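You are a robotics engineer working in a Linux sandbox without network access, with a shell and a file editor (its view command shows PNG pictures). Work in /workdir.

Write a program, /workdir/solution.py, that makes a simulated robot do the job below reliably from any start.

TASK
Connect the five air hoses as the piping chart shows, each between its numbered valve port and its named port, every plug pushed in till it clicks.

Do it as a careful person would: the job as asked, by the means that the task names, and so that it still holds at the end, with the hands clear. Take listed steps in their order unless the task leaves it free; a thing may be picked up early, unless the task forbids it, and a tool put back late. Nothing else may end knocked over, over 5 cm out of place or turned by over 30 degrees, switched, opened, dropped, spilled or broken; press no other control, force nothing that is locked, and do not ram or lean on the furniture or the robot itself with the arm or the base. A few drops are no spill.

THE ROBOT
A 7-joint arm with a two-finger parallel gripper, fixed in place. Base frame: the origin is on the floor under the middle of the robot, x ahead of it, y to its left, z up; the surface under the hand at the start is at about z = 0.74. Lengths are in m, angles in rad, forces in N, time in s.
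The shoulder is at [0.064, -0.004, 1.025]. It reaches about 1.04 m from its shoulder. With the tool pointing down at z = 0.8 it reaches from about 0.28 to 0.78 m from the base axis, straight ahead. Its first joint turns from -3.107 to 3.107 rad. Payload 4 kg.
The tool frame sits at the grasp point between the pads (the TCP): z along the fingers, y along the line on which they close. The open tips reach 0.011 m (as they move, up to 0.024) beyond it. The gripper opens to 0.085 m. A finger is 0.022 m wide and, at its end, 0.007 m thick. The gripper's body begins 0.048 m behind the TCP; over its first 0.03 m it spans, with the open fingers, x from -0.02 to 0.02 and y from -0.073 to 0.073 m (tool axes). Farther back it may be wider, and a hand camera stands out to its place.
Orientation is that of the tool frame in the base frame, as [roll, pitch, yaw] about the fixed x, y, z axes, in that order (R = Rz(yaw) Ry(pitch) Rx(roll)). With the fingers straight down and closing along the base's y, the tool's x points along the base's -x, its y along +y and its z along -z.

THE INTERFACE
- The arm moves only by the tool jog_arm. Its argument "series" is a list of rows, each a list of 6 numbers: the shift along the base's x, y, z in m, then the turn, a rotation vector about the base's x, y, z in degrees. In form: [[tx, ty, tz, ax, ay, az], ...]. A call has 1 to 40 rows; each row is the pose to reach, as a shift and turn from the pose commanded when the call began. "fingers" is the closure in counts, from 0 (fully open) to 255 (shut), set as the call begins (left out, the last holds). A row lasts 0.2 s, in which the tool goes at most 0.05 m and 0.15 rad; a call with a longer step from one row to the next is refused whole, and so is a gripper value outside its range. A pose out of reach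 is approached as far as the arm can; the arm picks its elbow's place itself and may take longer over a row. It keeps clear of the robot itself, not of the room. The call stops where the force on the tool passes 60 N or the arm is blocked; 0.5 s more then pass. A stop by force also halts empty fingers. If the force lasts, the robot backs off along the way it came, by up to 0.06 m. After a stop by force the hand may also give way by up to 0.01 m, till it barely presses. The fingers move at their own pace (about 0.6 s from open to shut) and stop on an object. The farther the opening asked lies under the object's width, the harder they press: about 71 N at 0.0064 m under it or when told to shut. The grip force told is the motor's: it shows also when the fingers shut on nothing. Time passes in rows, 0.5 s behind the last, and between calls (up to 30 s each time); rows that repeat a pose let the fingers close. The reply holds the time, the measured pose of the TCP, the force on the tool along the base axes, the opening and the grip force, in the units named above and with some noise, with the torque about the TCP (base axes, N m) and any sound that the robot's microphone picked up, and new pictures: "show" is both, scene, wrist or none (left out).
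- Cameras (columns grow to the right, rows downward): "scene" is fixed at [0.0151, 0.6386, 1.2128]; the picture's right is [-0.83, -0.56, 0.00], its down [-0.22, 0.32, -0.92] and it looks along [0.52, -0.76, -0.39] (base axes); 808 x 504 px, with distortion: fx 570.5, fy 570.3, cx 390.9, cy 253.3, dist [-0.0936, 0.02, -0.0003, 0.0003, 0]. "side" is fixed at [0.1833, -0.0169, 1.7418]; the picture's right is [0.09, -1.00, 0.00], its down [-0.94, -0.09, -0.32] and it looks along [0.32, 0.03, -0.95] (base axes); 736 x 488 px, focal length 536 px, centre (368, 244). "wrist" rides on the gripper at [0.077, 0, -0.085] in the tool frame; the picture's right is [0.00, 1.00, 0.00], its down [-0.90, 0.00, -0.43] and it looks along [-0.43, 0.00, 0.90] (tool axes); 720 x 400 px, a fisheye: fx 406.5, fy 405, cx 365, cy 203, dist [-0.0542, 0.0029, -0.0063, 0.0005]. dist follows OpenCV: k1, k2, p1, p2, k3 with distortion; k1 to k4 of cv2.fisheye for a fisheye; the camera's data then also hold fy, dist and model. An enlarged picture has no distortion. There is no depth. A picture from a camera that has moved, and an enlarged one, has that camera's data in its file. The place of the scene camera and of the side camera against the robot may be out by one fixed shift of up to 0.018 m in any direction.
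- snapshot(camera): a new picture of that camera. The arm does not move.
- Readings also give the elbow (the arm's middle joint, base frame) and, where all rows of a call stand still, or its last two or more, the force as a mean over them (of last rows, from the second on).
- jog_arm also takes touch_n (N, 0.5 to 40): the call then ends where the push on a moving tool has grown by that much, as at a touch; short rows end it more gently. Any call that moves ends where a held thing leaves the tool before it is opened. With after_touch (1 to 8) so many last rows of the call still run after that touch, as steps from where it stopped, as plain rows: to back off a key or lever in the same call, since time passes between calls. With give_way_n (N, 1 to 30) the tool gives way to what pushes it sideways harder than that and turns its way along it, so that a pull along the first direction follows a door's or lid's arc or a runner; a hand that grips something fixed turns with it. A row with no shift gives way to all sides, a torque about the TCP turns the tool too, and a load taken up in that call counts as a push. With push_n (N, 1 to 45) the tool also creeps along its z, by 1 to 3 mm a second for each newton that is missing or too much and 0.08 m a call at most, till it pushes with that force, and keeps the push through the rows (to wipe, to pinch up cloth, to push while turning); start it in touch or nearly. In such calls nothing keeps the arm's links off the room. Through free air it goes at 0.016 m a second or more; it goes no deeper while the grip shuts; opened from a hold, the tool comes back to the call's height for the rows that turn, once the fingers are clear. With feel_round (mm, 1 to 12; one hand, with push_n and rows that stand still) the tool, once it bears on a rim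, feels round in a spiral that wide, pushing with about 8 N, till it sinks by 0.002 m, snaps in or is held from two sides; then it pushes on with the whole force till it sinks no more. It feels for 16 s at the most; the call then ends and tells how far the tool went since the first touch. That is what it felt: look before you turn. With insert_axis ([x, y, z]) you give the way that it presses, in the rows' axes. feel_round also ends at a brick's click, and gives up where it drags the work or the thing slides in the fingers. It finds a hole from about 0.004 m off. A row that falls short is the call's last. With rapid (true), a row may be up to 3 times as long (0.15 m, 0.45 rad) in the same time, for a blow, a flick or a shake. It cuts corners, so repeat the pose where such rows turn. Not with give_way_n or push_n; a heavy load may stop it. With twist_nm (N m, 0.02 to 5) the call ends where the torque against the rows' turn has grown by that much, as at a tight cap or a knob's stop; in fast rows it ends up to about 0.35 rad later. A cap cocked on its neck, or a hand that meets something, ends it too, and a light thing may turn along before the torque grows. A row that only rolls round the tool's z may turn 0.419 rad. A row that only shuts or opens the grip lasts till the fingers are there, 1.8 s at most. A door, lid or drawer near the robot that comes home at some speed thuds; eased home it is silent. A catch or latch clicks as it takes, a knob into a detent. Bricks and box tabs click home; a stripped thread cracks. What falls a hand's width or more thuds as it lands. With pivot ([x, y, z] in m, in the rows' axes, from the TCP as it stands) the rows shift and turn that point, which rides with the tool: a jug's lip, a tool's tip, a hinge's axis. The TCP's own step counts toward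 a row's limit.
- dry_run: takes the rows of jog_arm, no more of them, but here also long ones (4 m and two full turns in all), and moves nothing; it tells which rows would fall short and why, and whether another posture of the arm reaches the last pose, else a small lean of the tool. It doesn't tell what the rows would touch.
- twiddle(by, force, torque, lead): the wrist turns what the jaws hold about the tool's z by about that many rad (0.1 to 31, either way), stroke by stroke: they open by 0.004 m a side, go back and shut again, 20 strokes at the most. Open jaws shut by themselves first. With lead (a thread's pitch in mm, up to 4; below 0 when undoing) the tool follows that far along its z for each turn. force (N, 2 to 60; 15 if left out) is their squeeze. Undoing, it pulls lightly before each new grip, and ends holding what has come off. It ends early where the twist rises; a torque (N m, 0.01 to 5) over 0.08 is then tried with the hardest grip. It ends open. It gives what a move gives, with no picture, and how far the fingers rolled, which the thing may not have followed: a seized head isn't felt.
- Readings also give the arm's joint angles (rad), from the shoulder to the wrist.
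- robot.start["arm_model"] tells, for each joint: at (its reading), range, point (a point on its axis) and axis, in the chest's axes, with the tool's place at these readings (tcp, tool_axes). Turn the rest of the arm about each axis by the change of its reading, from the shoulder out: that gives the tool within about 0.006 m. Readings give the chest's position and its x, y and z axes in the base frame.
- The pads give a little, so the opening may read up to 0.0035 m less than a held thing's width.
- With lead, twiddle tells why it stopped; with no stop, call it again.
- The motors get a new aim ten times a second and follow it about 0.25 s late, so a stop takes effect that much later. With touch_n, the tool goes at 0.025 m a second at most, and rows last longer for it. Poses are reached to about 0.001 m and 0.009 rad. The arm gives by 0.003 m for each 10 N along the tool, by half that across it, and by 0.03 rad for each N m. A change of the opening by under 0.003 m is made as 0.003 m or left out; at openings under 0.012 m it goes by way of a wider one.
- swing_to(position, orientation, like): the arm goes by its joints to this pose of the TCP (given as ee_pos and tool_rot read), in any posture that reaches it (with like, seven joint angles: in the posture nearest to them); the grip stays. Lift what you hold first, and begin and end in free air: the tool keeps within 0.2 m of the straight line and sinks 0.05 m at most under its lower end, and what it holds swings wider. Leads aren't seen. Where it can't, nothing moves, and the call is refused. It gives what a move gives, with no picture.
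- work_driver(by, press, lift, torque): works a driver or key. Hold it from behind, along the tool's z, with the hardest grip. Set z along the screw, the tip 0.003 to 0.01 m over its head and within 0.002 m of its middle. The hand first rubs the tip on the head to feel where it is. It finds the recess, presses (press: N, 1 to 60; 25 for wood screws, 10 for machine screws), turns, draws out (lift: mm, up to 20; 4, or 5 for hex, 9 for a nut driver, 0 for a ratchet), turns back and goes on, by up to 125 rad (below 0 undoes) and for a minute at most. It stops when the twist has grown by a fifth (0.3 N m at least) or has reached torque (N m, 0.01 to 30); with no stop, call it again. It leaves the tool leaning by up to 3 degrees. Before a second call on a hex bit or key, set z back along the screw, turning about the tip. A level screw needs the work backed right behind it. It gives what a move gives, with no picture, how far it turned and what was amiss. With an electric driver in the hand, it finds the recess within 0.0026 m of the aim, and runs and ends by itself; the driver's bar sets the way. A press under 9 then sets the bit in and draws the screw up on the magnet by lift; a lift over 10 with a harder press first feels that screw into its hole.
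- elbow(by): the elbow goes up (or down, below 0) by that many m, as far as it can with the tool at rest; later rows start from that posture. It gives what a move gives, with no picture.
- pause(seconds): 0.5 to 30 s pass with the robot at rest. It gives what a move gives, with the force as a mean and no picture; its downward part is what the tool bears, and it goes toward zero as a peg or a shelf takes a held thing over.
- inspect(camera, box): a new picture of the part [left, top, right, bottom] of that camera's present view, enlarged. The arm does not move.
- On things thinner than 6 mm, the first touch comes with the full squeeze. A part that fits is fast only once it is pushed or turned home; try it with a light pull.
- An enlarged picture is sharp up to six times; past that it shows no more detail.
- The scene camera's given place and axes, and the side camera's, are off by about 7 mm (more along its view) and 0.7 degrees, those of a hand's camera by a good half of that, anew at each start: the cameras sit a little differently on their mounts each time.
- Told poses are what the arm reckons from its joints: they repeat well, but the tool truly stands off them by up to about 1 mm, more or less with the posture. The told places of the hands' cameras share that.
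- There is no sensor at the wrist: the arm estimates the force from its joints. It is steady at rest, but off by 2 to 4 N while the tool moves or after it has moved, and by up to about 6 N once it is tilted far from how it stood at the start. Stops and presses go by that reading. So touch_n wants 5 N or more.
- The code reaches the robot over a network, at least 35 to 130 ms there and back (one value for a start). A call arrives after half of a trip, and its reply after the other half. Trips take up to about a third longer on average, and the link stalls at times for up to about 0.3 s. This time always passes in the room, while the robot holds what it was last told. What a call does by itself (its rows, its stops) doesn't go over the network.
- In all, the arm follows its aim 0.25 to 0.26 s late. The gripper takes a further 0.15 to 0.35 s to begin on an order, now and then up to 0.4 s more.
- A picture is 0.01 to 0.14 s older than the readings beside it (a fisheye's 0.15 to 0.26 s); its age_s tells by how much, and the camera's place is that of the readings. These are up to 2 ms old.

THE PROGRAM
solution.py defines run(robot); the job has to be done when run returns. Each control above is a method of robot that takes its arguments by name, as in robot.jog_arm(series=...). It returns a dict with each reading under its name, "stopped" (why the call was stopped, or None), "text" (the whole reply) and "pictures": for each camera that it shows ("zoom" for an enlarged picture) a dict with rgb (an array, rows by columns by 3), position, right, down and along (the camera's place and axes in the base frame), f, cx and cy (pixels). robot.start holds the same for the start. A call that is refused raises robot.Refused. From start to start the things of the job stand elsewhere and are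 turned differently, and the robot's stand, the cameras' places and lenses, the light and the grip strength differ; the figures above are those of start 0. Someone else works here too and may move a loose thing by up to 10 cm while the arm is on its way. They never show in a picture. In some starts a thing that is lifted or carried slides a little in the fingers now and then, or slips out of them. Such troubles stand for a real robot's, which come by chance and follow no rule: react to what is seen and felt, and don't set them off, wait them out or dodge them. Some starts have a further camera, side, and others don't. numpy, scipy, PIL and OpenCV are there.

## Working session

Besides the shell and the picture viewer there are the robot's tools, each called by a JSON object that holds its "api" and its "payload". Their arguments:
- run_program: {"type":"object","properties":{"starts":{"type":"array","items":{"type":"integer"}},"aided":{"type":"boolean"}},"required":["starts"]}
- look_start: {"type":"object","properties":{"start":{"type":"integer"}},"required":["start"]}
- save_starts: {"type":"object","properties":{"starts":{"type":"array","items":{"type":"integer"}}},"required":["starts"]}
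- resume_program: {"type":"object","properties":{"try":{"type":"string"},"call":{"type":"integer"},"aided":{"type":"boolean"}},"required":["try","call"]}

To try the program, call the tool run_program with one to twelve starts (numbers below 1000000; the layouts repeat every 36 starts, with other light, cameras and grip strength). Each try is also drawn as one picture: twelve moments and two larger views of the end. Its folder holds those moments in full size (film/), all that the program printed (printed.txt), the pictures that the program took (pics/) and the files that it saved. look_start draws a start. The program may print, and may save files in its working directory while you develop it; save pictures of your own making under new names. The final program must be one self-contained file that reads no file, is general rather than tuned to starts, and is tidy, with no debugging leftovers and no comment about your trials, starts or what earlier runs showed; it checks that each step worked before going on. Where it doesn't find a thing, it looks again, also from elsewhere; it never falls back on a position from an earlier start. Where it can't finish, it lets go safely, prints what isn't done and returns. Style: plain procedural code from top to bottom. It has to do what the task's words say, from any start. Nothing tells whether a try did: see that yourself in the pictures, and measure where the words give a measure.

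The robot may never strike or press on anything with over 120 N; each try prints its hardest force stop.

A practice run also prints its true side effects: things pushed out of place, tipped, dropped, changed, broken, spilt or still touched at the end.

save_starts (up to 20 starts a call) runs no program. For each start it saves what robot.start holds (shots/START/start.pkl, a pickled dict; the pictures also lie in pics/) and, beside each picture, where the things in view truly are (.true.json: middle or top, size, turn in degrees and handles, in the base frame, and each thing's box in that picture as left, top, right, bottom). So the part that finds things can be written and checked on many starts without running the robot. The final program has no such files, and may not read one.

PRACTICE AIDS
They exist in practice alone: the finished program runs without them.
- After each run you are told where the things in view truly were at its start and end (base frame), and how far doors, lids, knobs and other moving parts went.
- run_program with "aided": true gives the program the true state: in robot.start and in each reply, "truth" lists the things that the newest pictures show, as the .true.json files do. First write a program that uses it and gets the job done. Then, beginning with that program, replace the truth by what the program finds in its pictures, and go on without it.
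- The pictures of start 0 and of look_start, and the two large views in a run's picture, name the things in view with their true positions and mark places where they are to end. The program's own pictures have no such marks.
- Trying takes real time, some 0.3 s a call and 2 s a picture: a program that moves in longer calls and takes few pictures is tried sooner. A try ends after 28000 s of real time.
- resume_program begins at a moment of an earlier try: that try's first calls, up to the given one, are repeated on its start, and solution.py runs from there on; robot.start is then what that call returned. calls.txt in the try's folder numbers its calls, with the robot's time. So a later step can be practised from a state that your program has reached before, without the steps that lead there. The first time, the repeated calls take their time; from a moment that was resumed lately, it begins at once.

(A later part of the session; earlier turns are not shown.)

View /workdir/tmp/a.png

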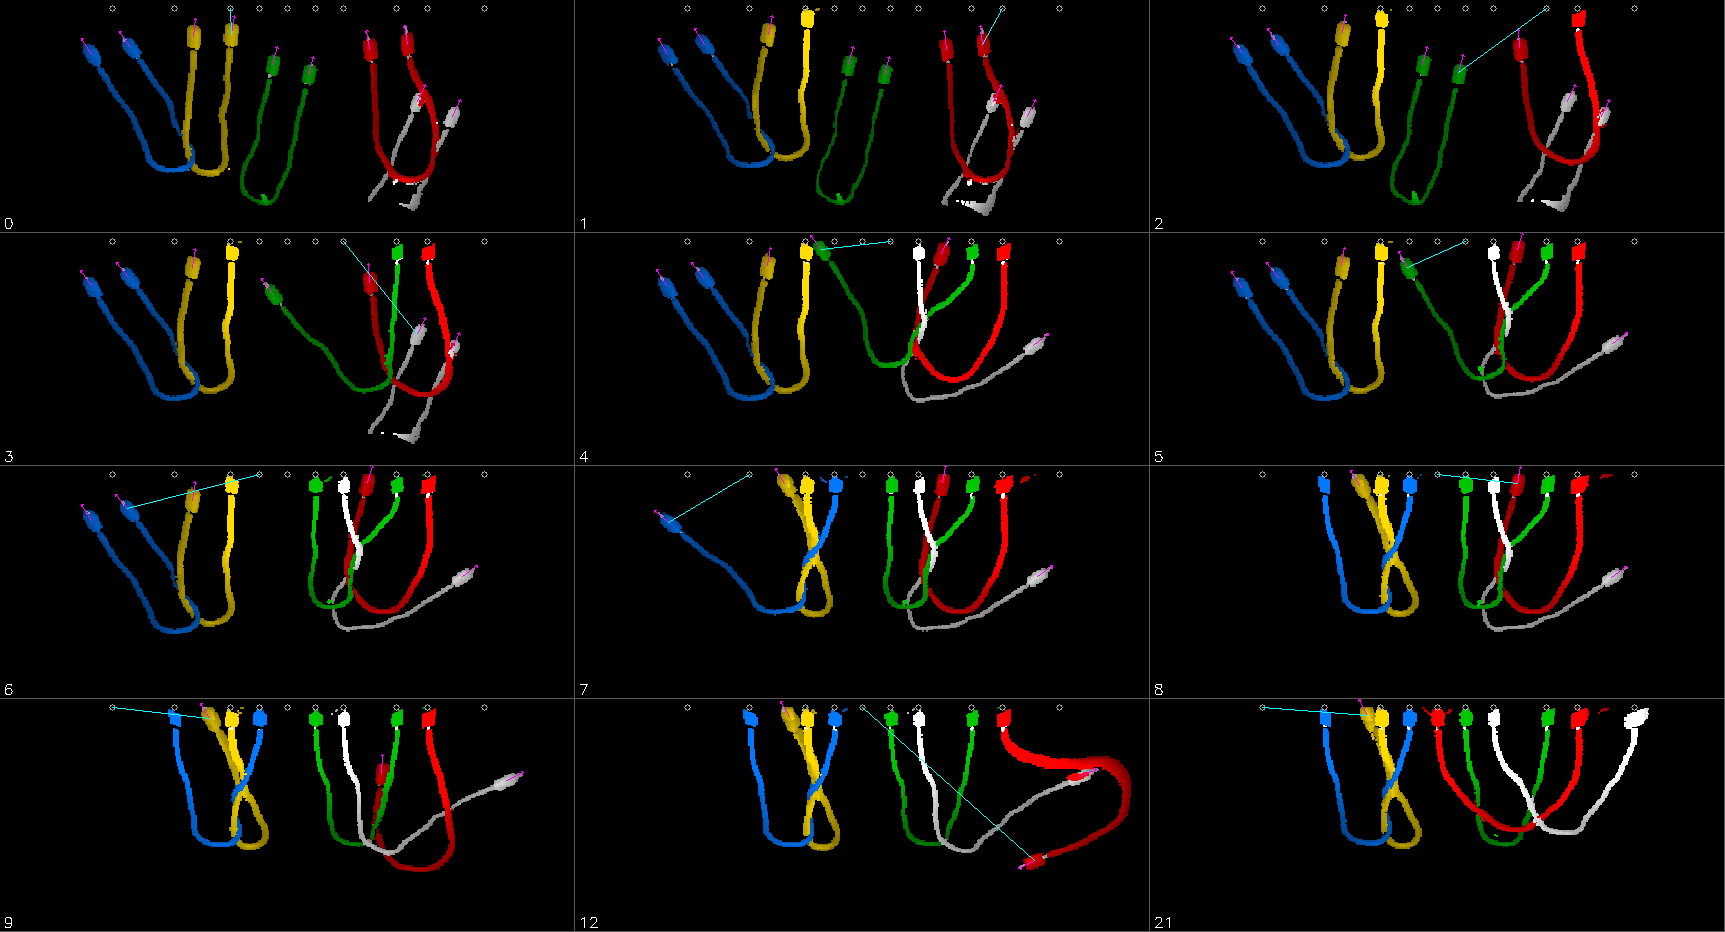

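```bash
cd /workdir && cat build.sh && wc -l src/* && cat src/a_base.py src/b_ports.py
```

```text
#!/bin/sh
cd /workdir; cat src/[a-h]_*.py > solution.py
[ "$1" = final ] || cat src/z_debug.py >> solution.py
python -m py_compile solution.py
  185 src/a_base.py
  137 src/b_ports.py
  192 src/d_hoses.py
  219 src/e_plan.py
  254 src/f_work.py
   23 src/x_run1.py
   43 src/x_survey.py
   72 src/z_debug.py
 1125 total
"""Connects the five air hoses as the piping chart shows.

Positions are in the bench frame: x points into the ports and is 0 at their mouths,
y runs along their row to the left, and z is the height over the floor.
"""
import functools
import itertools

import cv2
import numpy as np
from scipy import ndimage
from scipy.optimize import least_squares, linear_sum_assignment, minimize
from scipy.spatial.transform import Rotation

AHEAD, LEFT, UP = np.eye(3)
TABLE_Z = 0.74
COLOURS = ("yellow", "blue", "red", "green", "white")

# The hand
CAMERA_IN_TOOL = np.array([0.077, 0.0, -0.085])
CAMERA_VIEW_IN_TOOL = np.array([-0.43, 0.0, 0.903])
FINGER_REACH = 0.0237
FINGER_HALF_WIDTH = 0.011
FINGER_THICKNESS = 0.007
FULL_OPENING = 0.085

# A plug, along its axis from the middle of its eight-sided body
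PLUG_RADIUS = 0.008
PLUG_HALF_BODY = 0.0141
PLUG_TIP = 0.0283
PLUG_TAIL = -0.0219
STEM_RADIUS = 0.0037
FERRULE_RADIUS = 0.005
HOSE_RADIUS = 0.003
HOSE_LENGTH = 0.44

# The fixture
BORE_RADIUS = 0.0043
VALVE_PITCH = 0.045
BUTTON_HEIGHT = 0.111
BUTTON_SETBACK = 0.025
PORT_HEIGHT = 0.052
FACE_SETBACK = 0.012


# ---------------------------------------------------------------- geometry

def unit(v):
    return v / np.linalg.norm(v, axis=-1, keepdims=True)


def heading(yaw):
    return np.array([np.cos(yaw), np.sin(yaw), 0.0])


def yaw_of(v):
    return np.arctan2(v[1], v[0])


def wrap(angle):
    return (angle + np.pi) % (2 * np.pi) - np.pi


def tool_rotation(yaw, lean):
    """Fingers down and pointing forward by lean, the camera behind them, facing yaw."""
    return Rotation.from_euler("yz", [np.pi - lean, yaw])


# ---------------------------------------------------------------- cameras

def view_of(job, picture, mount=None):
    """A picture of the hand's camera with its pose in the bench frame, the mount's error taken out."""
    mount = job["mount"] if mount is None else mount
    axes = Rotation.from_matrix([picture["right"], picture["down"], picture["along"]]).as_matrix()
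    origin = np.array(picture["position"], float) + mount[:3] @ axes
    axes = Rotation.from_rotvec(mount[3:]).as_matrix().T @ axes
    return dict(picture, origin=job["turn"].inv().apply(origin - job["origin"]), axes=axes @ job["turn"].as_matrix())


def project(view, points):
    local = (np.asarray(points, float) - view["origin"]) @ view["axes"].T
    if view.get("model") == "fisheye":
        across = np.hypot(local[..., 0], local[..., 1]) + 1e-12
        angle = np.minimum(np.arctan2(across, local[..., 2]), 1.3)
        scale = angle * np.polyval(np.r_[view["dist"][3::-1], 1], angle**2) / across
    else:
        scale = 1 / np.maximum(local[..., 2], 1e-4)
    return np.stack([local[..., 0] * scale * view["f"] + view["cx"],
                     local[..., 1] * scale * view.get("fy", view["f"]) + view["cy"]], -1)


def rays(view, pixels):
    pixels = np.asarray(pixels, float).reshape(-1, 2)
    flat = (pixels - [view["cx"], view["cy"]]) / [view["f"], view.get("fy", view["f"])]
    if view.get("model") == "fisheye":
        flat = cv2.fisheye.undistortPoints(flat[:, None], np.eye(3), np.array(view["dist"][:4], float))[:, 0]
    return unit(np.c_[flat, np.ones(len(flat))] @ view["axes"])


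def on_plane(view, pixels, point, normal):
    way = rays(view, pixels)
    return view["origin"] + way * (((point - view["origin"]) @ normal) / (way @ normal))[:, None]


def sample(image, pixels, outside=0, method=cv2.INTER_LINEAR):
    pixels = pixels.astype(np.float32)
    return cv2.remap(image, pixels[..., 0], pixels[..., 1], method, borderMode=cv2.BORDER_CONSTANT, borderValue=outside)


def enlarge(job, point, half):
    """An enlarged picture of the hand's camera, half pixels of the plain picture each way round a point."""
    position = job["position"] + job["rotation"].apply(CAMERA_IN_TOOL)
    axes = job["rotation"].apply([LEFT, np.cross(CAMERA_VIEW_IN_TOOL, LEFT), CAMERA_VIEW_IN_TOOL])
    lens = job["robot"].start["pictures"]["wrist"]
    pixel = project(dict(lens, origin=position + job["mount"][:3] @ axes, axes=axes), point)
    column, row = np.clip(pixel, half, np.array(lens["rgb"].shape[1::-1]) - half).astype(int).tolist()
    reply = job["robot"].inspect(camera="wrist", box=[column - half, row - half, column + half, row + half])
    return view_of(job, reply["pictures"]["zoom"])


# ---------------------------------------------------------------- moving

def take_readings(job, reply):
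    to_bench = job["turn"].inv()
    job["reply"] = reply
    job["position"] = to_bench.apply(np.array(reply["ee_pos"]) - job["origin"])
    job["rotation"] = to_bench * Rotation.from_euler("xyz", reply["tool_rot"])
    job["force"] = to_bench.apply(reply.get("mean force", reply["wrist_force"]))
    job["width"] = reply["width"]
    return reply


def jog(job, shifts, turns=None, opening=None, **options):
    """Rows of shifts and turns in the bench frame; opening is in m."""
    turns = np.zeros((len(shifts), 3)) if turns is None else turns
    rows = np.c_[job["turn"].apply(shifts), np.degrees(job["turn"].apply(turns))]
    if opening is not None:
        options["fingers"] = int(np.clip(np.interp(opening, [0, 0.008, 0.0308, 0.0348, FULL_OPENING], [255, 226, 165, 150, 0]), 0, 255))
    return take_readings(job, job["robot"].jog_arm(series=rows.tolist(), **options))


def move(job, position, rotation=None, step=0.04, **options):
    """A straight, eased move of the TCP. Tells whether it ran to its end."""
    shift = np.asarray(position) - job["position"]
    turn = np.zeros(3) if rotation is None else (rotation * job["rotation"].inv()).as_rotvec()
    count = min(int(1.5 * max(np.linalg.norm(shift) / step, np.linalg.norm(turn) / 0.13)) + 1, 38)
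    part = np.linspace(0, 1, count + 1)[1:]
    part = np.r_[3 * part**2 - 2 * part**3, 1, 1][:, None]
    return jog(job, part * shift, part * turn, **options)["stopped"] is None


def set_fingers(job, opening):
    jog(job, np.zeros((4, 3)), opening=opening)


def picture_from(job, camera, yaw, lean, **options):
    """Takes the hand's camera to a place and gives its picture."""
    rotation = tool_rotation(yaw, lean)
    move(job, camera - rotation.apply(CAMERA_IN_TOOL), rotation, show="wrist", **options)
    return job["reply"]["pictures"]["wrist"]


def picture_of(job, target, yaw, lean, distance):
    return picture_from(job, target - distance * tool_rotation(yaw, lean).apply(CAMERA_VIEW_IN_TOOL), yaw, lean)


def set_bench(job, origin, inward):
    """Moves the bench frame to this origin and direction, given in the present frame."""
    job["origin"] = job["origin"] + job["turn"].apply(origin * [1, 1, 0])
    job["turn"] = job["turn"] * Rotation.from_euler("z", yaw_of(inward))
    take_readings(job, job["reply"])


def take_working_posture(job):
    """Turns the wrist over, so that its last joint has room both ways with the camera behind the hand."""
    bearing = yaw_of(job["position"])
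    for radius, height, lean in ((0.52, 1.15, 0.2), (0.5, 1.2, 0.5), (0.56, 1.25, 0.8)):
        try:
            reply = job["robot"].swing_to(position=(radius * heading(bearing) + height * UP).tolist(),
                                          orientation=tool_rotation(bearing, lean).as_euler("xyz").tolist(),
                                          like=[bearing - 0.8, 0.55, -1.1, 1.5, -2.55, -1.3, -0.7])
        except job["robot"].Refused:
            continue
        if take_readings(job, reply)["joint angles"][5] < 0:
            return


# ---------------------------------------------------------------- the ports

def find_buttons(view):
    """The row of five orange buttons on the valves: its middle and the way into the ports, or None."""
    hue, saturation, value = cv2.split(cv2.cvtColor(view["rgb"], cv2.COLOR_RGB2HSV))
    orange = (hue >= 5) & (hue <= 17) & (saturation > 130) & (value > 70)
    count, _, stats, middles = cv2.connectedComponentsWithStats(orange.astype(np.uint8))
    keep = [i for i in range(1, count) if 4 <= stats[i, 4] <= 150 and stats[i, 4] > 0.5 * stats[i, 2] * stats[i, 3]]
    if len(keep) < 5:
        return None
    spots = on_plane(view, middles[keep], (TABLE_Z + BUTTON_HEIGHT) * UP, UP)
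    least, best = 0.005, None
    for first, last in itertools.combinations(spots, 2):
        if abs(np.linalg.norm(last - first) - 4 * VALVE_PITCH) < 0.015:
            row = np.linspace(first, last, 5)
            miss = np.linalg.norm(row[:, None] - spots, axis=2).min(1).max()
            if miss < least:
                least, best = miss, row
    if best is None:
        return None
    inward = unit(np.cross(best[4] - best[0], UP))
    return best[2], inward * np.sign(inward @ (best[2] - view["origin"]))


def find_bench(job):
    """Looks round for the valves and puts the bench frame roughly on their ports."""
    bearing = yaw_of(job["position"])
    side = -1 if bearing > 0 else 1
    for change in (0, 0.5, 1.0, 0.25, -0.25, -0.5, -1.0):
        yaw = bearing + side * change
        found = find_buttons(view_of(job, picture_from(job, 0.38 * heading(yaw) + 1.18 * UP, yaw, 0.2, opening=FULL_OPENING)))
        if found:
            set_bench(job, found[0] - BUTTON_SETBACK * found[1], found[1])
            found = find_buttons(view_of(job, picture_of(job, (TABLE_Z + PORT_HEIGHT) * UP, 0, 0.25, 0.33))) or (BUTTON_SETBACK * AHEAD, AHEAD)
            set_bench(job, found[0] - BUTTON_SETBACK * found[1], found[1])
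            return True
    return False


def face_on(view, middle, width, height, cell):
    """An upright patch across the ports as seen from straight ahead, and its points."""
    columns, rows = int(width / cell / 2), int(height / cell / 2)
    points = middle - cell * (np.arange(-columns, columns + 1)[:, None] * LEFT + np.arange(-rows, rows + 1)[:, None, None] * UP)
    return sample(view["rgb"], project(view, points)), points


def bore_score(patch, cell):
    """How much each place of a patch looks like a dark bore within a lighter collar, up to 1."""
    reach = int(0.0068 / cell)
    radius = np.hypot(*np.mgrid[-reach:reach + 1, -reach:reach + 1]) * cell
    inside = (radius <= reach * cell).astype(np.float32)
    pattern = np.clip((radius - BORE_RADIUS) / 0.0008, -0.5, 0.5)
    pattern = (pattern - pattern[inside > 0].mean()) * inside
    pattern = (pattern / np.linalg.norm(pattern)).astype(np.float32)
    light = np.log(patch.astype(np.float32).mean(2) + 8)
    mean = cv2.filter2D(light, -1, inside / inside.sum())
    spread = cv2.filter2D(light**2, -1, inside / inside.sum()) - mean**2
    return cv2.filter2D(light, -1, pattern) / np.sqrt((np.maximum(spread, 0) + 0.01) * inside.sum())


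def find_bore(view, guess, reach, least=0.72):
    """Where the bore within reach of a guess lies in the guess's plane, or None."""
    cell = 0.0002
    patch, points = face_on(view, guess, 2 * reach + 0.016, 2 * reach + 0.016, cell)
    score = bore_score(patch, cell)
    score[np.linalg.norm(points - guess, axis=2) > reach] = -1
    row, column = np.unravel_index(score.argmax(), score.shape)
    if score[row, column] < least or score[row - 1:row + 2, column - 1:column + 2].min() < 0:
        return None
    weight = np.maximum(score - (score[row, column] - 0.05), 0)
    return np.tensordot(weight, points, 2) / weight.sum()


def shows_face(view, points):
    """Whether the view shows these points well enough from the front."""
    pixels = project(view, points)
    inside = ((pixels > 15) & (pixels < np.array(view["rgb"].shape[1::-1]) - 15)).all(-1)
    return inside & (unit(points - view["origin"]) @ AHEAD > 0.5)


def fit_mouths(job, pictures, mouths, reach):
    """Fits the ports' mouths and the error of the camera's mount to the bores in all pictures."""
    seen = []
    for picture in pictures:
        view = view_of(job, picture)
        found = {i: find_bore(view, mouths[i], reach) for i in np.flatnonzero(shows_face(view, mouths))}
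        which = [i for i in found if found[i] is not None]
        seen.append((which, project(view, np.reshape([found[i] for i in which], (-1, 3)))))

    def errors(x):
        parts = [x[:3] / 0.003, x[3:6] / 0.005, (x[6:] - mouths.ravel()) / 0.02]
        for picture, (which, pixels) in zip(pictures, seen):
            parts.append((project(view_of(job, picture, x[:6]), x[6:].reshape(-1, 3)[which]) - pixels).ravel() / 0.6)
        return np.concatenate(parts)

    fit = least_squares(errors, np.r_[job["mount"], mouths.ravel()], loss="soft_l1", f_scale=2, x_scale=0.001)
    job["mount"], mouths = fit.x[:6], fit.x[6:].reshape(-1, 3)
    weights = np.bincount(sum((which for which, _ in seen), []), minlength=len(mouths)) ** 2 + 1e-3
    slope, depth = np.polyfit(mouths[:, 1], mouths[:, 0], 1, w=weights)
    set_bench(job, depth * AHEAD, AHEAD - slope * LEFT)
    return np.c_[np.zeros(len(mouths)), mouths[:, 1], np.full(len(mouths), np.average(mouths[:, 2], weights=weights))]


def scan_for_bores(job, pictures, height):
    """The ten likeliest bores along the ports' line, from left to right, or None."""
    cell = 0.0005
    total, count = 0, 0
    for picture in pictures:
        view = view_of(job, picture)
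        patch, points = face_on(view, height * UP, 0.9, 0.03, cell)
        shown = shows_face(view, points)
        total = total + shown * ndimage.maximum_filter(bore_score(patch, cell), 5)
        count = count + shown
    score = ndimage.uniform_filter(total / np.maximum(count, 2), 3)
    score = score[np.abs(points[:, 0, 2] - height) < 0.003].max(0)
    mouths = []
    for _ in range(2 * len(COLOURS)):
        best = score.argmax()
        if score[best] < 0.55:
            return None
        mouths.append([0, points[0, best, 1], height])
        score[np.abs(points[0, :, 1] - points[0, best, 1]) < 0.03] = -1
    return np.array(sorted(mouths, key=lambda mouth: -mouth[1]))


def find_ports(job, nudge):
    """Looks at the fixture from several sides. Gives the ten mouths (or None) and the pictures."""
    looks = ((0.2, -0.4, 0.35, 0.25), (0.24, 0, 0.45, 0.22), (0.2, 0.45, 0.3, 0.25), (0, 0.45, 0.3, 0.24), (0, 0, 0.55, 0.21),
             (-0.02, -0.45, 0.3, 0.24), (-0.2, -0.45, 0.3, 0.26), (-0.25, 0, 0.45, 0.22), (-0.22, 0.4, 0.35, 0.26))
    height = TABLE_Z + PORT_HEIGHT
    pictures = [picture_of(job, (side + nudge) * LEFT + height * UP, yaw, lean + abs(nudge), distance) for side, yaw, lean, distance in looks]
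    valves = height * UP + VALVE_PITCH * np.arange(-2, 3)[:, None] * LEFT
    valves = fit_mouths(job, pictures, fit_mouths(job, pictures, valves, 0.012), 0.004)
    mouths = scan_for_bores(job, pictures, valves[0, 2])
    return (None if mouths is None else fit_mouths(job, pictures, mouths, 0.004)), pictures
```

```bash
cd /workdir && cat src/d_hoses.py
```

```text
# ---------------------------------------------------------------- the hoses

HUES = {"yellow": (36, 66), "blue": (200, 232), "red": (-18, 18), "green": (115, 155)}
NOTHING, UNSEEN = 5, 6
CELL = 0.002
GRID_X = np.arange(-0.38, 0.0001, CELL)
GRID_Y = np.arange(-0.54, 0.5401, CELL)
GRID_Z = TABLE_Z + np.arange(0.002, 0.07, 0.003)


def colour_labels(view):
    """For each pixel the number of its hose's colour, NOTHING on the bare table, UNSEEN where that is hidden."""
    height, width = view["rgb"].shape[:2]
    columns, rows = np.meshgrid(np.arange(width), np.arange(height))
    spots = on_plane(view, np.dstack([columns, rows]), TABLE_Z * UP, UP).reshape(height, width, 3)
    rgb = cv2.GaussianBlur(view["rgb"], (0, 0), 0.6)
    aside = np.abs(columns - view["cx"]) / width
    fingers = (rows > 0.6 * height) & (aside > 0.14) & ((aside < 0.34) | (rows > 0.78 * height))
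    table = np.median(rgb[(spots[..., 0] > -0.25) & (spots[..., 0] < 0) & (np.abs(spots[..., 1]) < 0.4) & ~fingers], 0)
    hue, saturation, value = cv2.split(cv2.cvtColor((rgb / table).astype(np.float32), cv2.COLOR_RGB2HSV))
    hue = (hue + 30) % 360 - 30
    around = cv2.medianBlur(np.clip(50 * value, 0, 255).astype(np.uint8), 51) / 50
    labels = np.where(fingers | (around > 1.4), UNSEEN, NOTHING).astype(np.uint8)
    labels[(value > 1.85 * np.maximum(around, 0.7)) & (saturation < 0.3) & (around <= 1.4)] = COLOURS.index("white")
    for colour, (low, high) in HUES.items():
        labels[(hue > low) & (hue < high) & (saturation > 0.42) & (value > 0.6)] = COLOURS.index(colour)
    labels[(spots[..., 0] > FACE_SETBACK - 0.002) & (np.abs(spots[..., 1]) < 0.42)] = UNSEEN
    return labels


def carve_hoses(views, labels):
    """For each colour, the cells of the grid (z, x, y) that the views agree on."""
    filled = np.zeros((len(COLOURS), len(GRID_Z), len(GRID_X), len(GRID_Y)), bool)
    bare = [cv2.erode((label == NOTHING).astype(np.uint8), np.ones((3, 3))) for label in labels]
    for level, z in enumerate(GRID_Z):
        points = np.stack(np.broadcast_arrays(GRID_X[:, None], GRID_Y, z), -1)
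        pixels = [project(view, points) for view in views]
        seen = np.array([sample(label, at, UNSEEN, cv2.INTER_NEAREST) for label, at in zip(labels, pixels)])
        empty = np.any([sample(mask, at, 0, cv2.INTER_NEAREST) for mask, at in zip(bare, pixels)], 0)
        for number in range(len(COLOURS)):
            votes = (seen == number).sum(0)
            filled[number, level] = ~empty & (votes >= 2) & (2 * votes >= (seen != UNSEEN).sum(0))
    return filled


def plug_patterns():
    """A plug and the start of its hose from above, for each direction in steps of 5 degrees."""
    x, y = np.mgrid[-24:25, -24:25] * CELL
    for yaw in np.radians(np.arange(-180, 180, 5)):
        along, across = x * np.cos(yaw) + y * np.sin(yaw), np.abs(y * np.cos(yaw) - x * np.sin(yaw))
        body = np.clip(np.minimum(PLUG_HALF_BODY - np.abs(along), PLUG_RADIUS - across) / CELL + 0.5, 0, 1)
        rim = np.clip(np.minimum(0.02 - np.abs(along), 0.014 - across) / CELL + 0.5, 0, 1) * (1 - body)
        rim = rim * ((across > 0.004) | (np.abs(along) < PLUG_HALF_BODY))
        tail = (along > -0.046) & (along < -0.03) & (across < 0.009)
        nose = (along < 0.046) & (along > 0.03) & (across < 0.009)
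        yield yaw, (body / body.sum() - rim / rim.sum()).astype(np.float32), (tail / tail.sum() - nose / nose.sum()).astype(np.float32)


def find_plugs(filled, others):
    """What looks like a plug among the cells of one colour; others are the cells of other colours."""
    thick = ndimage.uniform_filter(filled.astype(np.float32), (3, 5, 5), mode="nearest")
    plugs = []
    for _ in range(6):
        level, row, column = np.unravel_index(thick.argmax(), thick.shape)
        if thick[level, row, column] < 0.6:
            break
        thick[:, max(row - 8, 0):row + 9, max(column - 8, 0):column + 9] = 0
        own, other = (np.pad(cells, ((0, 0), (32, 32), (32, 32)))[:, row:row + 65, column:column + 65] for cells in (filled, others))
        amount = ndimage.uniform_filter1d(own[:, 24:41, 24:41].sum((1, 2)).astype(float), 3, mode="nearest")
        ample = np.flatnonzero(amount > 0.8 * amount.max())
        z = max(GRID_Z[ample].mean(), TABLE_Z + PLUG_RADIUS)
        layer = own[np.abs(GRID_Z - z) < 0.005].mean(0).astype(np.float32)
        layer = np.maximum(layer, 0.5 * other[GRID_Z > z].any(0) * ndimage.binary_dilation(layer > 0.5, iterations=3), dtype=np.float32)
        best = None
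        for yaw, shape, direction in plug_patterns():
            fit = cv2.matchTemplate(layer, shape, cv2.TM_CCORR)
            score = fit + 0.3 * cv2.matchTemplate(own.any(0).astype(np.float32), direction, cv2.TM_CCORR)
            i, j = np.unravel_index(score.argmax(), score.shape)
            if best is None or score[i, j] > best["score"]:
                middle = np.array([GRID_X[row] + (i - 8) * CELL, GRID_Y[column] + (j - 8) * CELL, z])
                best = {"middle": middle, "yaw": yaw, "score": score[i, j], "fit": fit[i, j]}
        if best["fit"] > 0.55 and all(np.linalg.norm(best["middle"] - plug["middle"]) > 0.015 for plug in plugs):
            plugs.append(best)
    return plugs


def apparent_radius(views, depths, middle):
    """Half the width of the patch of colour round a point, in m, as most of the views show it."""
    radii = [sample(depth, project(view, middle[None, None]))[0, 0] * np.linalg.norm(middle - view["origin"]) / view["f"]
             for view, depth in zip(views, depths)]
    return np.median([radius for radius in radii if radius > 0] or [0])


def loose_plugs(job, views):
    """The plugs that are in no port, and the points of each hose."""
    labels = [colour_labels(view) for view in views]
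    filled = carve_hoses(views, labels)
    plugs, hoses = [], {}
    for number, colour in enumerate(COLOURS):
        level, row, column = np.nonzero(filled[number])
        hoses[colour] = np.c_[GRID_X[row], GRID_Y[column], GRID_Z[level]]
        for port in job["connected"]:
            filled[number][np.ix_(GRID_Z > TABLE_Z + 0.03, GRID_X > -0.045, np.abs(GRID_Y - job["ports"][port][1]) < 0.016)] = False
        depths = [cv2.distanceTransform((label == number).astype(np.uint8), cv2.DIST_L2, 5) for label in labels]
        found = find_plugs(filled[number], np.delete(filled, number, 0).any(0))
        for plug in found:
            plug["colour"] = colour
            plug["score"] += 100 * min(apparent_radius(views, depths, plug["middle"]), 0.007)
        plugs += sorted(found, key=lambda plug: -plug["score"])[:len(free_ports(job, colour))]
    return plugs, hoses


def free_ports(job, colour):
    return [port for port in job["chart"][colour] if port not in job["connected"]]


def look_over(job, nudge):
    """Pictures from above the hoses; nudge shifts the places from which they are taken."""
    places = [(-0.32, 0.32, 0.12), (-0.12, 0.17, -0.28), (-0.32, 0, 0.12), (-0.12, -0.17, -0.28), (-0.32, -0.32, 0.12)]
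    if job["position"][1] < 0:
        places.reverse()
    return [view_of(job, picture_from(job, np.array([x + nudge[0], y + nudge[1], TABLE_Z + 0.43]), 0, lean, opening=FULL_OPENING))
            for x, y, lean in places]


# ---------------------------------------------------------------- one plug, closely

def plug_edges(eye):
    """Points on the edges that a plug shows to an eye in its own frame, and the edges' directions."""
    bevel = 0.001
    ring = PLUG_HALF_BODY - bevel
    normals = np.array([[0, np.cos(a), np.sin(a)] for a in np.arange(8) * np.pi / 4])
    corners = unit(normals + np.roll(normals, 1, 0)) / np.cos(np.pi / 8)
    facing = normals @ eye - PLUG_RADIUS > 0.15 * np.linalg.norm(eye)
    lines = []
    for i in range(8):
        corner, following = corners[i], corners[(i + 1) % 8]
        if facing[i] or facing[i - 1]:
            lines.append((PLUG_RADIUS * corner - ring * AHEAD, PLUG_RADIUS * corner + ring * AHEAD, 14))
        if facing[i]:
            for along, radius, count in ((ring, PLUG_RADIUS, 12), (-ring, PLUG_RADIUS, 5), (-PLUG_HALF_BODY, PLUG_RADIUS - bevel, 5)):
                lines.append((radius * corner + along * AHEAD, radius * following + along * AHEAD, count))
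    near = unit(eye * [0, 1, 1])
    side = np.cross(AHEAD, near)
    for sign in (-1, 1):
        lines.append((sign * STEM_RADIUS * side + 0.023 * AHEAD, sign * STEM_RADIUS * side + (PLUG_TIP - bevel) * AHEAD, 6))
        lines.append((sign * FERRULE_RADIUS * side - 0.015 * AHEAD, sign * FERRULE_RADIUS * side + (PLUG_TAIL + bevel) * AHEAD, 7))
    arc = np.array([np.cos(a) * near + np.sin(a) * side for a in np.linspace(-1.2, 1.2, 7)])
    for along, radius, count in ((PLUG_TIP - bevel, STEM_RADIUS, 3), (-PLUG_HALF_BODY, FERRULE_RADIUS, 2), (PLUG_TAIL + bevel, FERRULE_RADIUS, 1)):
        lines += [(radius * a + along * AHEAD, radius * b + along * AHEAD, count) for a, b in zip(arc, arc[1:])]
    points = [a + (b - a) * (k + 0.5) / count for a, b, count in lines for k in range(count)]
    return np.array(points), np.array([unit(b - a) for a, b, count in lines for _ in range(count)])


def edge_field(view, blur):
    """The edges of a picture as doubled-angle vectors whose length levels off at 1."""
    light = cv2.GaussianBlur(np.log(view["rgb"].astype(np.float32) + 12), (0, 0), blur)
    dx, dy = (cv2.Sobel(light, cv2.CV_32F, *order, scale=blur / 8) for order in ((1, 0), (0, 1)))
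    field = np.dstack([(dx**2 - dy**2).mean(2), (2 * dx * dy).mean(2)])
    strength = np.sqrt((dx**2 + dy**2).mean(2))[..., None] + 1e-6
    return (field / strength / (strength + 0.04)).astype(np.float32)


def fit_plug(view, middle, rotation, spread):
    """Fits a plug's edges to an enlarged picture. spread bounds the doubt in shift and turn, in its own axes.

    Gives its middle, its rotation and how well it fits, up to 1.
    """
    points, directions = plug_edges(rotation.inv().apply(view["origin"] - middle))
    pixel_size = np.linalg.norm(view["origin"] - middle) / view["f"]

    def scores(changes, field):
        turns = (rotation * Rotation.from_rotvec(changes[:, 3:])).as_matrix().transpose(0, 2, 1)
        world = points @ turns + (middle + rotation.apply(changes[:, :3]))[:, None]
        pixels = project(view, world)
        run = unit(project(view, world + 0.001 * directions @ turns) - pixels)
        found = sample(field, pixels)
        match = found[..., 0] * (run[..., 1]**2 - run[..., 0]**2) - found[..., 1] * 2 * run[..., 0] * run[..., 1]
        return np.maximum(match, 0).mean(1) - 0.004 * ((changes / spread)**2).sum(1)

    dice = np.random.default_rng(0)
    tries = dice.normal(size=(4000, 6)) * spread
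    for blur in (0.0006, 0.0004, 0.00025, 0.00014):
        field = edge_field(view, max(blur / pixel_size, 1))
        for _ in range(5):
            score = scores(tries, field)
            best = tries[np.argsort(-score)[:60]]
            tries = np.r_[best, best[dice.integers(20, size=700)] + 0.6 * dice.multivariate_normal(np.zeros(6), np.cov(best.T), 700)
                          + dice.normal(size=(700, 6)) * np.minimum(spread, blur * np.repeat([0.3, 20], 3))]
    return middle + rotation.apply(best[0, :3]), rotation * Rotation.from_rotvec(best[0, 3:]), score.max()
```

```bash
cd /workdir && cat src/e_plan.py
```

```text
# ---------------------------------------------------------------- room for the hand

SWEEP_RISE = 0.018
HANGING_HEIGHT = TABLE_Z + 0.026
MOST_YAW = 1.8


def hand_clearance(points, opening):
    """How far points in the tool's frame lie outside the hand, the space between its fingers included."""
    x, y, z = points[..., 0], np.abs(points[..., 1]), points[..., 2]
    outer = opening / 2 + np.interp(z, [-0.09, -0.025, -0.005, 0.005], [0.05, 0.033, 0.013, FINGER_THICKNESS])
    half_width = np.interp(z, [-0.025, -0.005], [0.02, FINGER_HALF_WIDTH])
    parts = [np.max([np.abs(x) - half_width, y - outer, z - FINGER_REACH], 0),
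             np.max([-0.06 - x, x, y - 0.018, z + 0.08], 0),
             np.max([-x, x - 0.097, y - 0.02, z + 0.085], 0),
             np.maximum(np.hypot(x, y) - 0.038, z + 0.1)]
    return np.min(parts, 0).min(-1, initial=1)


def finger_clearance(points, opening):
    """The same for the path of the fingertips alone, two stray points aside."""
    gaps = np.max([np.abs(points[..., 0]) - FINGER_HALF_WIDTH, np.abs(points[..., 1]) - opening / 2 - FINGER_THICKNESS,
                   points[..., 2] - FINGER_REACH], 0)
    return np.sort(np.concatenate([gaps, np.ones(gaps.shape[:-1] + (3,))], -1))[..., 2]


def tube_points(mouth, stations):
    """Rings round a port's axis; stations are pairs of x and radius."""
    ring = np.array([[0, np.cos(a), np.sin(a)] for a in np.arange(10) * np.pi / 5])
    return np.vstack([mouth + x * AHEAD + radius * ring for x, radius in stations])


def plugged_points(mouth):
    """A plug in its port."""
    return tube_points(mouth, [(x, 0.0087 if x > -0.03 else FERRULE_RADIUS) for x in np.arange(0, -0.045, -0.007)])


def rigid_points(job):
    """Points on the fixture's front, its collars and the plugs in its ports."""
    across = np.arange(-0.4, 0.4, 0.005)
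    wall = [(FACE_SETBACK - 0.003, y, TABLE_Z + z) for y in across for z in np.arange(0, 0.116, 0.006)]
    wall += [(0.026, y, TABLE_Z + z) for y in across for z in np.arange(0.116, 0.153, 0.006)]
    collars = [tube_points(mouth, [(0, 0.009), (0.005, 0.012)]) for mouth in job["ports"].values()]
    return np.vstack([wall] + collars + [plugged_points(job["ports"][port]) for port in job["connected"]])


def hose_points(hoses, plug):
    """The points of these hoses but for the plug itself and the stretch just behind it."""
    kept = []
    for colour, points in hoses.items():
        along, across, above = Rotation.from_euler("z", -plug["yaw"]).apply(points - plug["middle"]).T
        own = (np.abs(across) < 0.014) & (along < 0.035) & (along > -0.05) & (above < 0.026)
        speck = (np.abs(across) < 0.006) & (along < 0.032) & (along > -0.026) & (above < 0.008)
        kept.append(points[~(own if colour == plug["colour"] else speck)])
    return np.vstack(kept)


def grip_on(middle, yaw, radius, lean, opening):
    """The grip whose fingertips reach down to the foot of a round thing."""
    rotation = tool_rotation(yaw, lean)
    floor = max(middle[2] - radius - 0.002, TABLE_Z)
    height = floor + 0.0007 + FINGER_REACH * np.cos(lean) + FINGER_HALF_WIDTH * np.sin(abs(lean))
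    position = middle - (height - middle[2]) / np.cos(lean) * rotation.apply(UP)
    return {"position": position, "rotation": rotation, "lean": lean, "opening": opening}


def rate_grip(grip, rigid, soft):
    """Adds to a grip its cost, over 2 if something is in the way, and the side from which the fingers
    come in to sweep hanging hoses away."""
    to_tool = grip["rotation"].inv()
    rigid, soft = (points[np.linalg.norm((points - grip["position"])[:, :2], axis=1) < reach]
                   for points, reach in ((rigid, 0.1), (soft, 0.06)))
    hanging = (soft[:, 2] > max(HANGING_HEIGHT, grip["position"][2])) & (soft[:, 0] < -0.06)
    rigid, lying, hanging = (to_tool.apply(points - grip["position"]) for points in (rigid, soft[~hanging], soft[hanging]))
    cost = np.interp(hand_clearance(rigid, grip["opening"]), [-0.02, 0.001, 0.002, 0.006], [30, 10, 0.5, 0])
    cost += np.interp(finger_clearance(lying, grip["opening"]), [-0.008, -0.002, 0.001, 0.005], [5, 2, 0.3, 0])
    sides = np.zeros((1, 3))
    if cost < 5 and finger_clearance(hanging, grip["opening"]) < 0.003:
        sides = np.r_[sides, [reach * heading(yaw) for reach in (0.012, 0.024, 0.036) for yaw in np.arange(8) * np.pi / 4]]
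    shifts = to_tool.apply(sides)[:, None] - SWEEP_RISE * UP
    costs = np.interp(finger_clearance(hanging - shifts, grip["opening"]), [-0.008, -0.002, 0.001, 0.005], [5, 2, 0.5, 0])
    costs += 10 * (hand_clearance(rigid - shifts, grip["opening"]) < 0.001) + np.interp(np.linalg.norm(sides, axis=1), [0, 0.012, 0.036], [0, 0.4, 1])
    return dict(grip, cost=grip["cost"] + cost + costs.min(), side=sides[costs.argmin()])


def plug_grips(plug):
    """The ways to take a plug so that it can be pushed in, each with a cost for how it departs from the best."""
    for lean, twist, setback, opening in itertools.product((0.3, 0.45), (0, -0.2, 0.2), (0.003, 0.007, 0.011), (0.024, 0.021)):
        grip = grip_on(plug["middle"] - setback * heading(plug["yaw"]), plug["yaw"] + twist, PLUG_RADIUS,
                       np.clip(lean + plug.get("pitch", 0), 0.05, 0.55), opening + 0.022 * abs(twist))
        yield dict(grip, cost=0.5 * abs(lean - 0.3) + 1.5 * abs(twist) + 25 * (setback - 0.003) + 40 * (0.024 - opening))


def best_plug_grip(job, plug, hoses):
    rigid, soft = rigid_points(job), hose_points(hoses, plug)
    return min((rate_grip(grip, rigid, soft) for grip in plug_grips(plug)), key=lambda grip: grip["cost"])


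def follow_hose(plug, points):
    """Places along the hose behind a plug, each with its direction towards the plug and its distance from it."""
    way = -heading(plug["yaw"])
    place = plug["middle"] - PLUG_TAIL * way - 0.003 * UP
    for distance in np.arange(0.03, 0.16, 0.008):
        ahead = place + 0.008 * way
        near = points[(np.linalg.norm((points - ahead)[:, :2], axis=1) < 0.008) & (np.abs(points[:, 2] - ahead[2]) < 0.008)] - ahead
        if len(near) >= 5:
            ahead = ahead + near.mean(0) - way * (near.mean(0) @ way)
            way = unit((0.016 * way + ahead - place) * [1, 1, 0])
            yield ahead, yaw_of(-way), distance
        place = ahead


def best_hose_grip(job, plug, hoses):
    """The best grip on the hose behind a plug, or None."""
    rigid, grips = rigid_points(job), []
    for place, yaw, distance in follow_hose(plug, hoses[plug["colour"]]):
        soft = np.vstack([points[np.linalg.norm(np.cross(points - place, heading(yaw)), axis=1) > 0.007] if colour == plug["colour"] else points
                          for colour, points in hoses.items()])
        if distance > 0.036:
            grip = grip_on(place, yaw if abs(yaw) < MOST_YAW else wrap(yaw + np.pi), HOSE_RADIUS, 0.1, 0.018)
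            grips.append(rate_grip(dict(grip, cost=10 * distance), rigid, soft))
    return min(grips, key=lambda grip: grip["cost"], default=None)


# ---------------------------------------------------------------- the order of the work

def hose_course(start, start_yaw, end, end_yaw):
    """Points along the course that a hose is likely to take between the middles of its two plugs."""
    part = np.linspace(0, 1, 120)[:, None]
    start, end = start + PLUG_TAIL * heading(start_yaw), end + PLUG_TAIL * heading(end_yaw)
    for reach in np.arange(0.02, 0.4, 0.01):
        inner = start - reach * heading(start_yaw), end - reach * heading(end_yaw)
        inner = 0.8 * inner[0] + 0.2 * inner[1], 0.2 * inner[0] + 0.8 * inner[1]
        points = (1 - part)**3 * start + 3 * part * (1 - part) * ((1 - part) * inner[0] + part * inner[1]) + part**3 * end
        run = np.r_[0, np.linalg.norm(np.diff(points, axis=0), axis=1).cumsum()]
        if run[-1] > HOSE_LENGTH - 0.03:
            break
    floor = TABLE_Z + HOSE_RADIUS
    points[:, 2] = floor + sum((z - floor) * np.interp(far, [0.02, 0.19], [1, 0]) for z, far in ((start[2], run), (end[2], run[-1] - run)))
    return points


def hindrance(plug, points, doubt):
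    """How much hose at these points, known to within doubt, hinders the grip on a plug."""
    along, across, above = Rotation.from_euler("z", -plug["yaw"]).apply(points - plug["middle"]).T
    gaps = np.maximum(np.abs(along + 0.005 + 0.3 * above) - FINGER_HALF_WIDTH, np.abs(across) - 0.018)
    costs = np.where(points[:, 2] > HANGING_HEIGHT, 1.5, 3) * np.interp(gaps, [-0.003, 0.003 + doubt], [1, 0])
    return np.sort(np.r_[costs, 0, 0, 0])[-3]


def crowding(plug, mouth):
    """How much a plug in this port hinders the grip on a loose one."""
    if np.linalg.norm(plug["middle"] - mouth) > 0.15:
        return 0
    grips = [grip_on(plug["middle"] - 0.009 * heading(plug["yaw"]), plug["yaw"], PLUG_RADIUS, lean, 0.022) for lean in (0.3, 0.45)]
    room = max(hand_clearance(grip["rotation"].inv().apply(plugged_points(mouth) - grip["position"]), 0.022) for grip in grips)
    return np.interp(room, [0, 0.004, 0.02], [5, 1.5, 0])


def next_step(job, plugs, hoses):
    """The plug and port to begin with, so that no hose gets twisted and few come to lie in the way of later grips.

    A state gives for each of these plugs its port, or None while it is loose.
    """
    def end_of(index, port):
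        return (plugs[index]["middle"], plugs[index]["yaw"]) if port is None else (job["ports"][port] - PLUG_HALF_BODY * AHEAD, 0)

    @functools.cache
    def hose_cost(index, colour, places):
        plug = plugs[index]
        moved = [port for _, port in places if port]
        if not moved:
            return hindrance(plug, hose_points({colour: hoses[colour]}, plug), 0)
        earlier = [port for port in job["chart"][colour] if port in job["connected"]]
        ends = [end_of(*place) for place in places] + [end_of(None, port) for port in earlier]
        course = hose_points({colour: hose_course(*ends[0], *ends[-1])}, plug)
        return hindrance(plug, course, 0.025) + sum(crowding(plug, job["ports"][port]) for port in moved)

    @functools.cache
    def way_cost(index, port, places):
        plug, side = plugs[index], job["ports"][port][1]
        cost = 4 * (side - plug["middle"][1])**2
        for other, other_port in places:
            if other != index:
                on_left = np.sign(np.cross(heading(plug["yaw"]) + heading(plugs[other]["yaw"]), plug["middle"] - plugs[other]["middle"])[2])
                cost += np.interp(on_left * (side - end_of(other, other_port)[0][1]), [-0.02, 0.04], [4, 0])
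        return cost

    @functools.cache
    def cheapest(state):
        places = {colour: tuple((i, port) for i, port in enumerate(state) if plugs[i]["colour"] == colour) for colour in COLOURS}
        options = []
        for index, plug in enumerate(plugs):
            if state[index] is None:
                cost = sum(hose_cost(index, colour, places[colour]) for colour in COLOURS)
                cost += 0 if any(state) else 0.3 * cost + plug["failures"]
                for port in set(free_ports(job, plug["colour"])) - set(state):
                    rest = cheapest(state[:index] + (port,) + state[index + 1:])[0]
                    options.append((cost + way_cost(index, port, places[plug["colour"]]) + rest, index, port))
        return min(options, default=(0, None, None))

    cost, index, port = cheapest((None,) * len(plugs))
    return plugs[index], port, cost


def roomy_shift(job, plug, hoses):
    """A shift along the table to where a plug has more room, by choice backwards."""
    points = np.vstack([points[points[:, 2] > TABLE_Z + 0.02] if colour == plug["colour"] else points for colour, points in hoses.items()])
    anchors = [job["ports"][port] for port in job["chart"][plug["colour"]] if port in job["connected"]]
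    options = []
    for distance, turn in itertools.product((0.04, 0.06, 0.08, 0.1), np.arange(12) * np.pi / 6):
        shift = distance * heading(plug["yaw"] + turn)
        x, y, _ = middle = plug["middle"] + shift
        outside = max(x + 0.085, -0.23 - x, abs(y) - 0.42, 0, *(np.linalg.norm(middle - anchor) - 0.3 for anchor in anchors))
        cost = hindrance(dict(plug, middle=middle), points, 0.02) + 200 * outside + 0.6 * np.cos(turn) + 6 * distance
        options.append((cost + job["dice"].uniform(0, 0.4), shift))
    return min(options, key=lambda option: option[0])[1]
```

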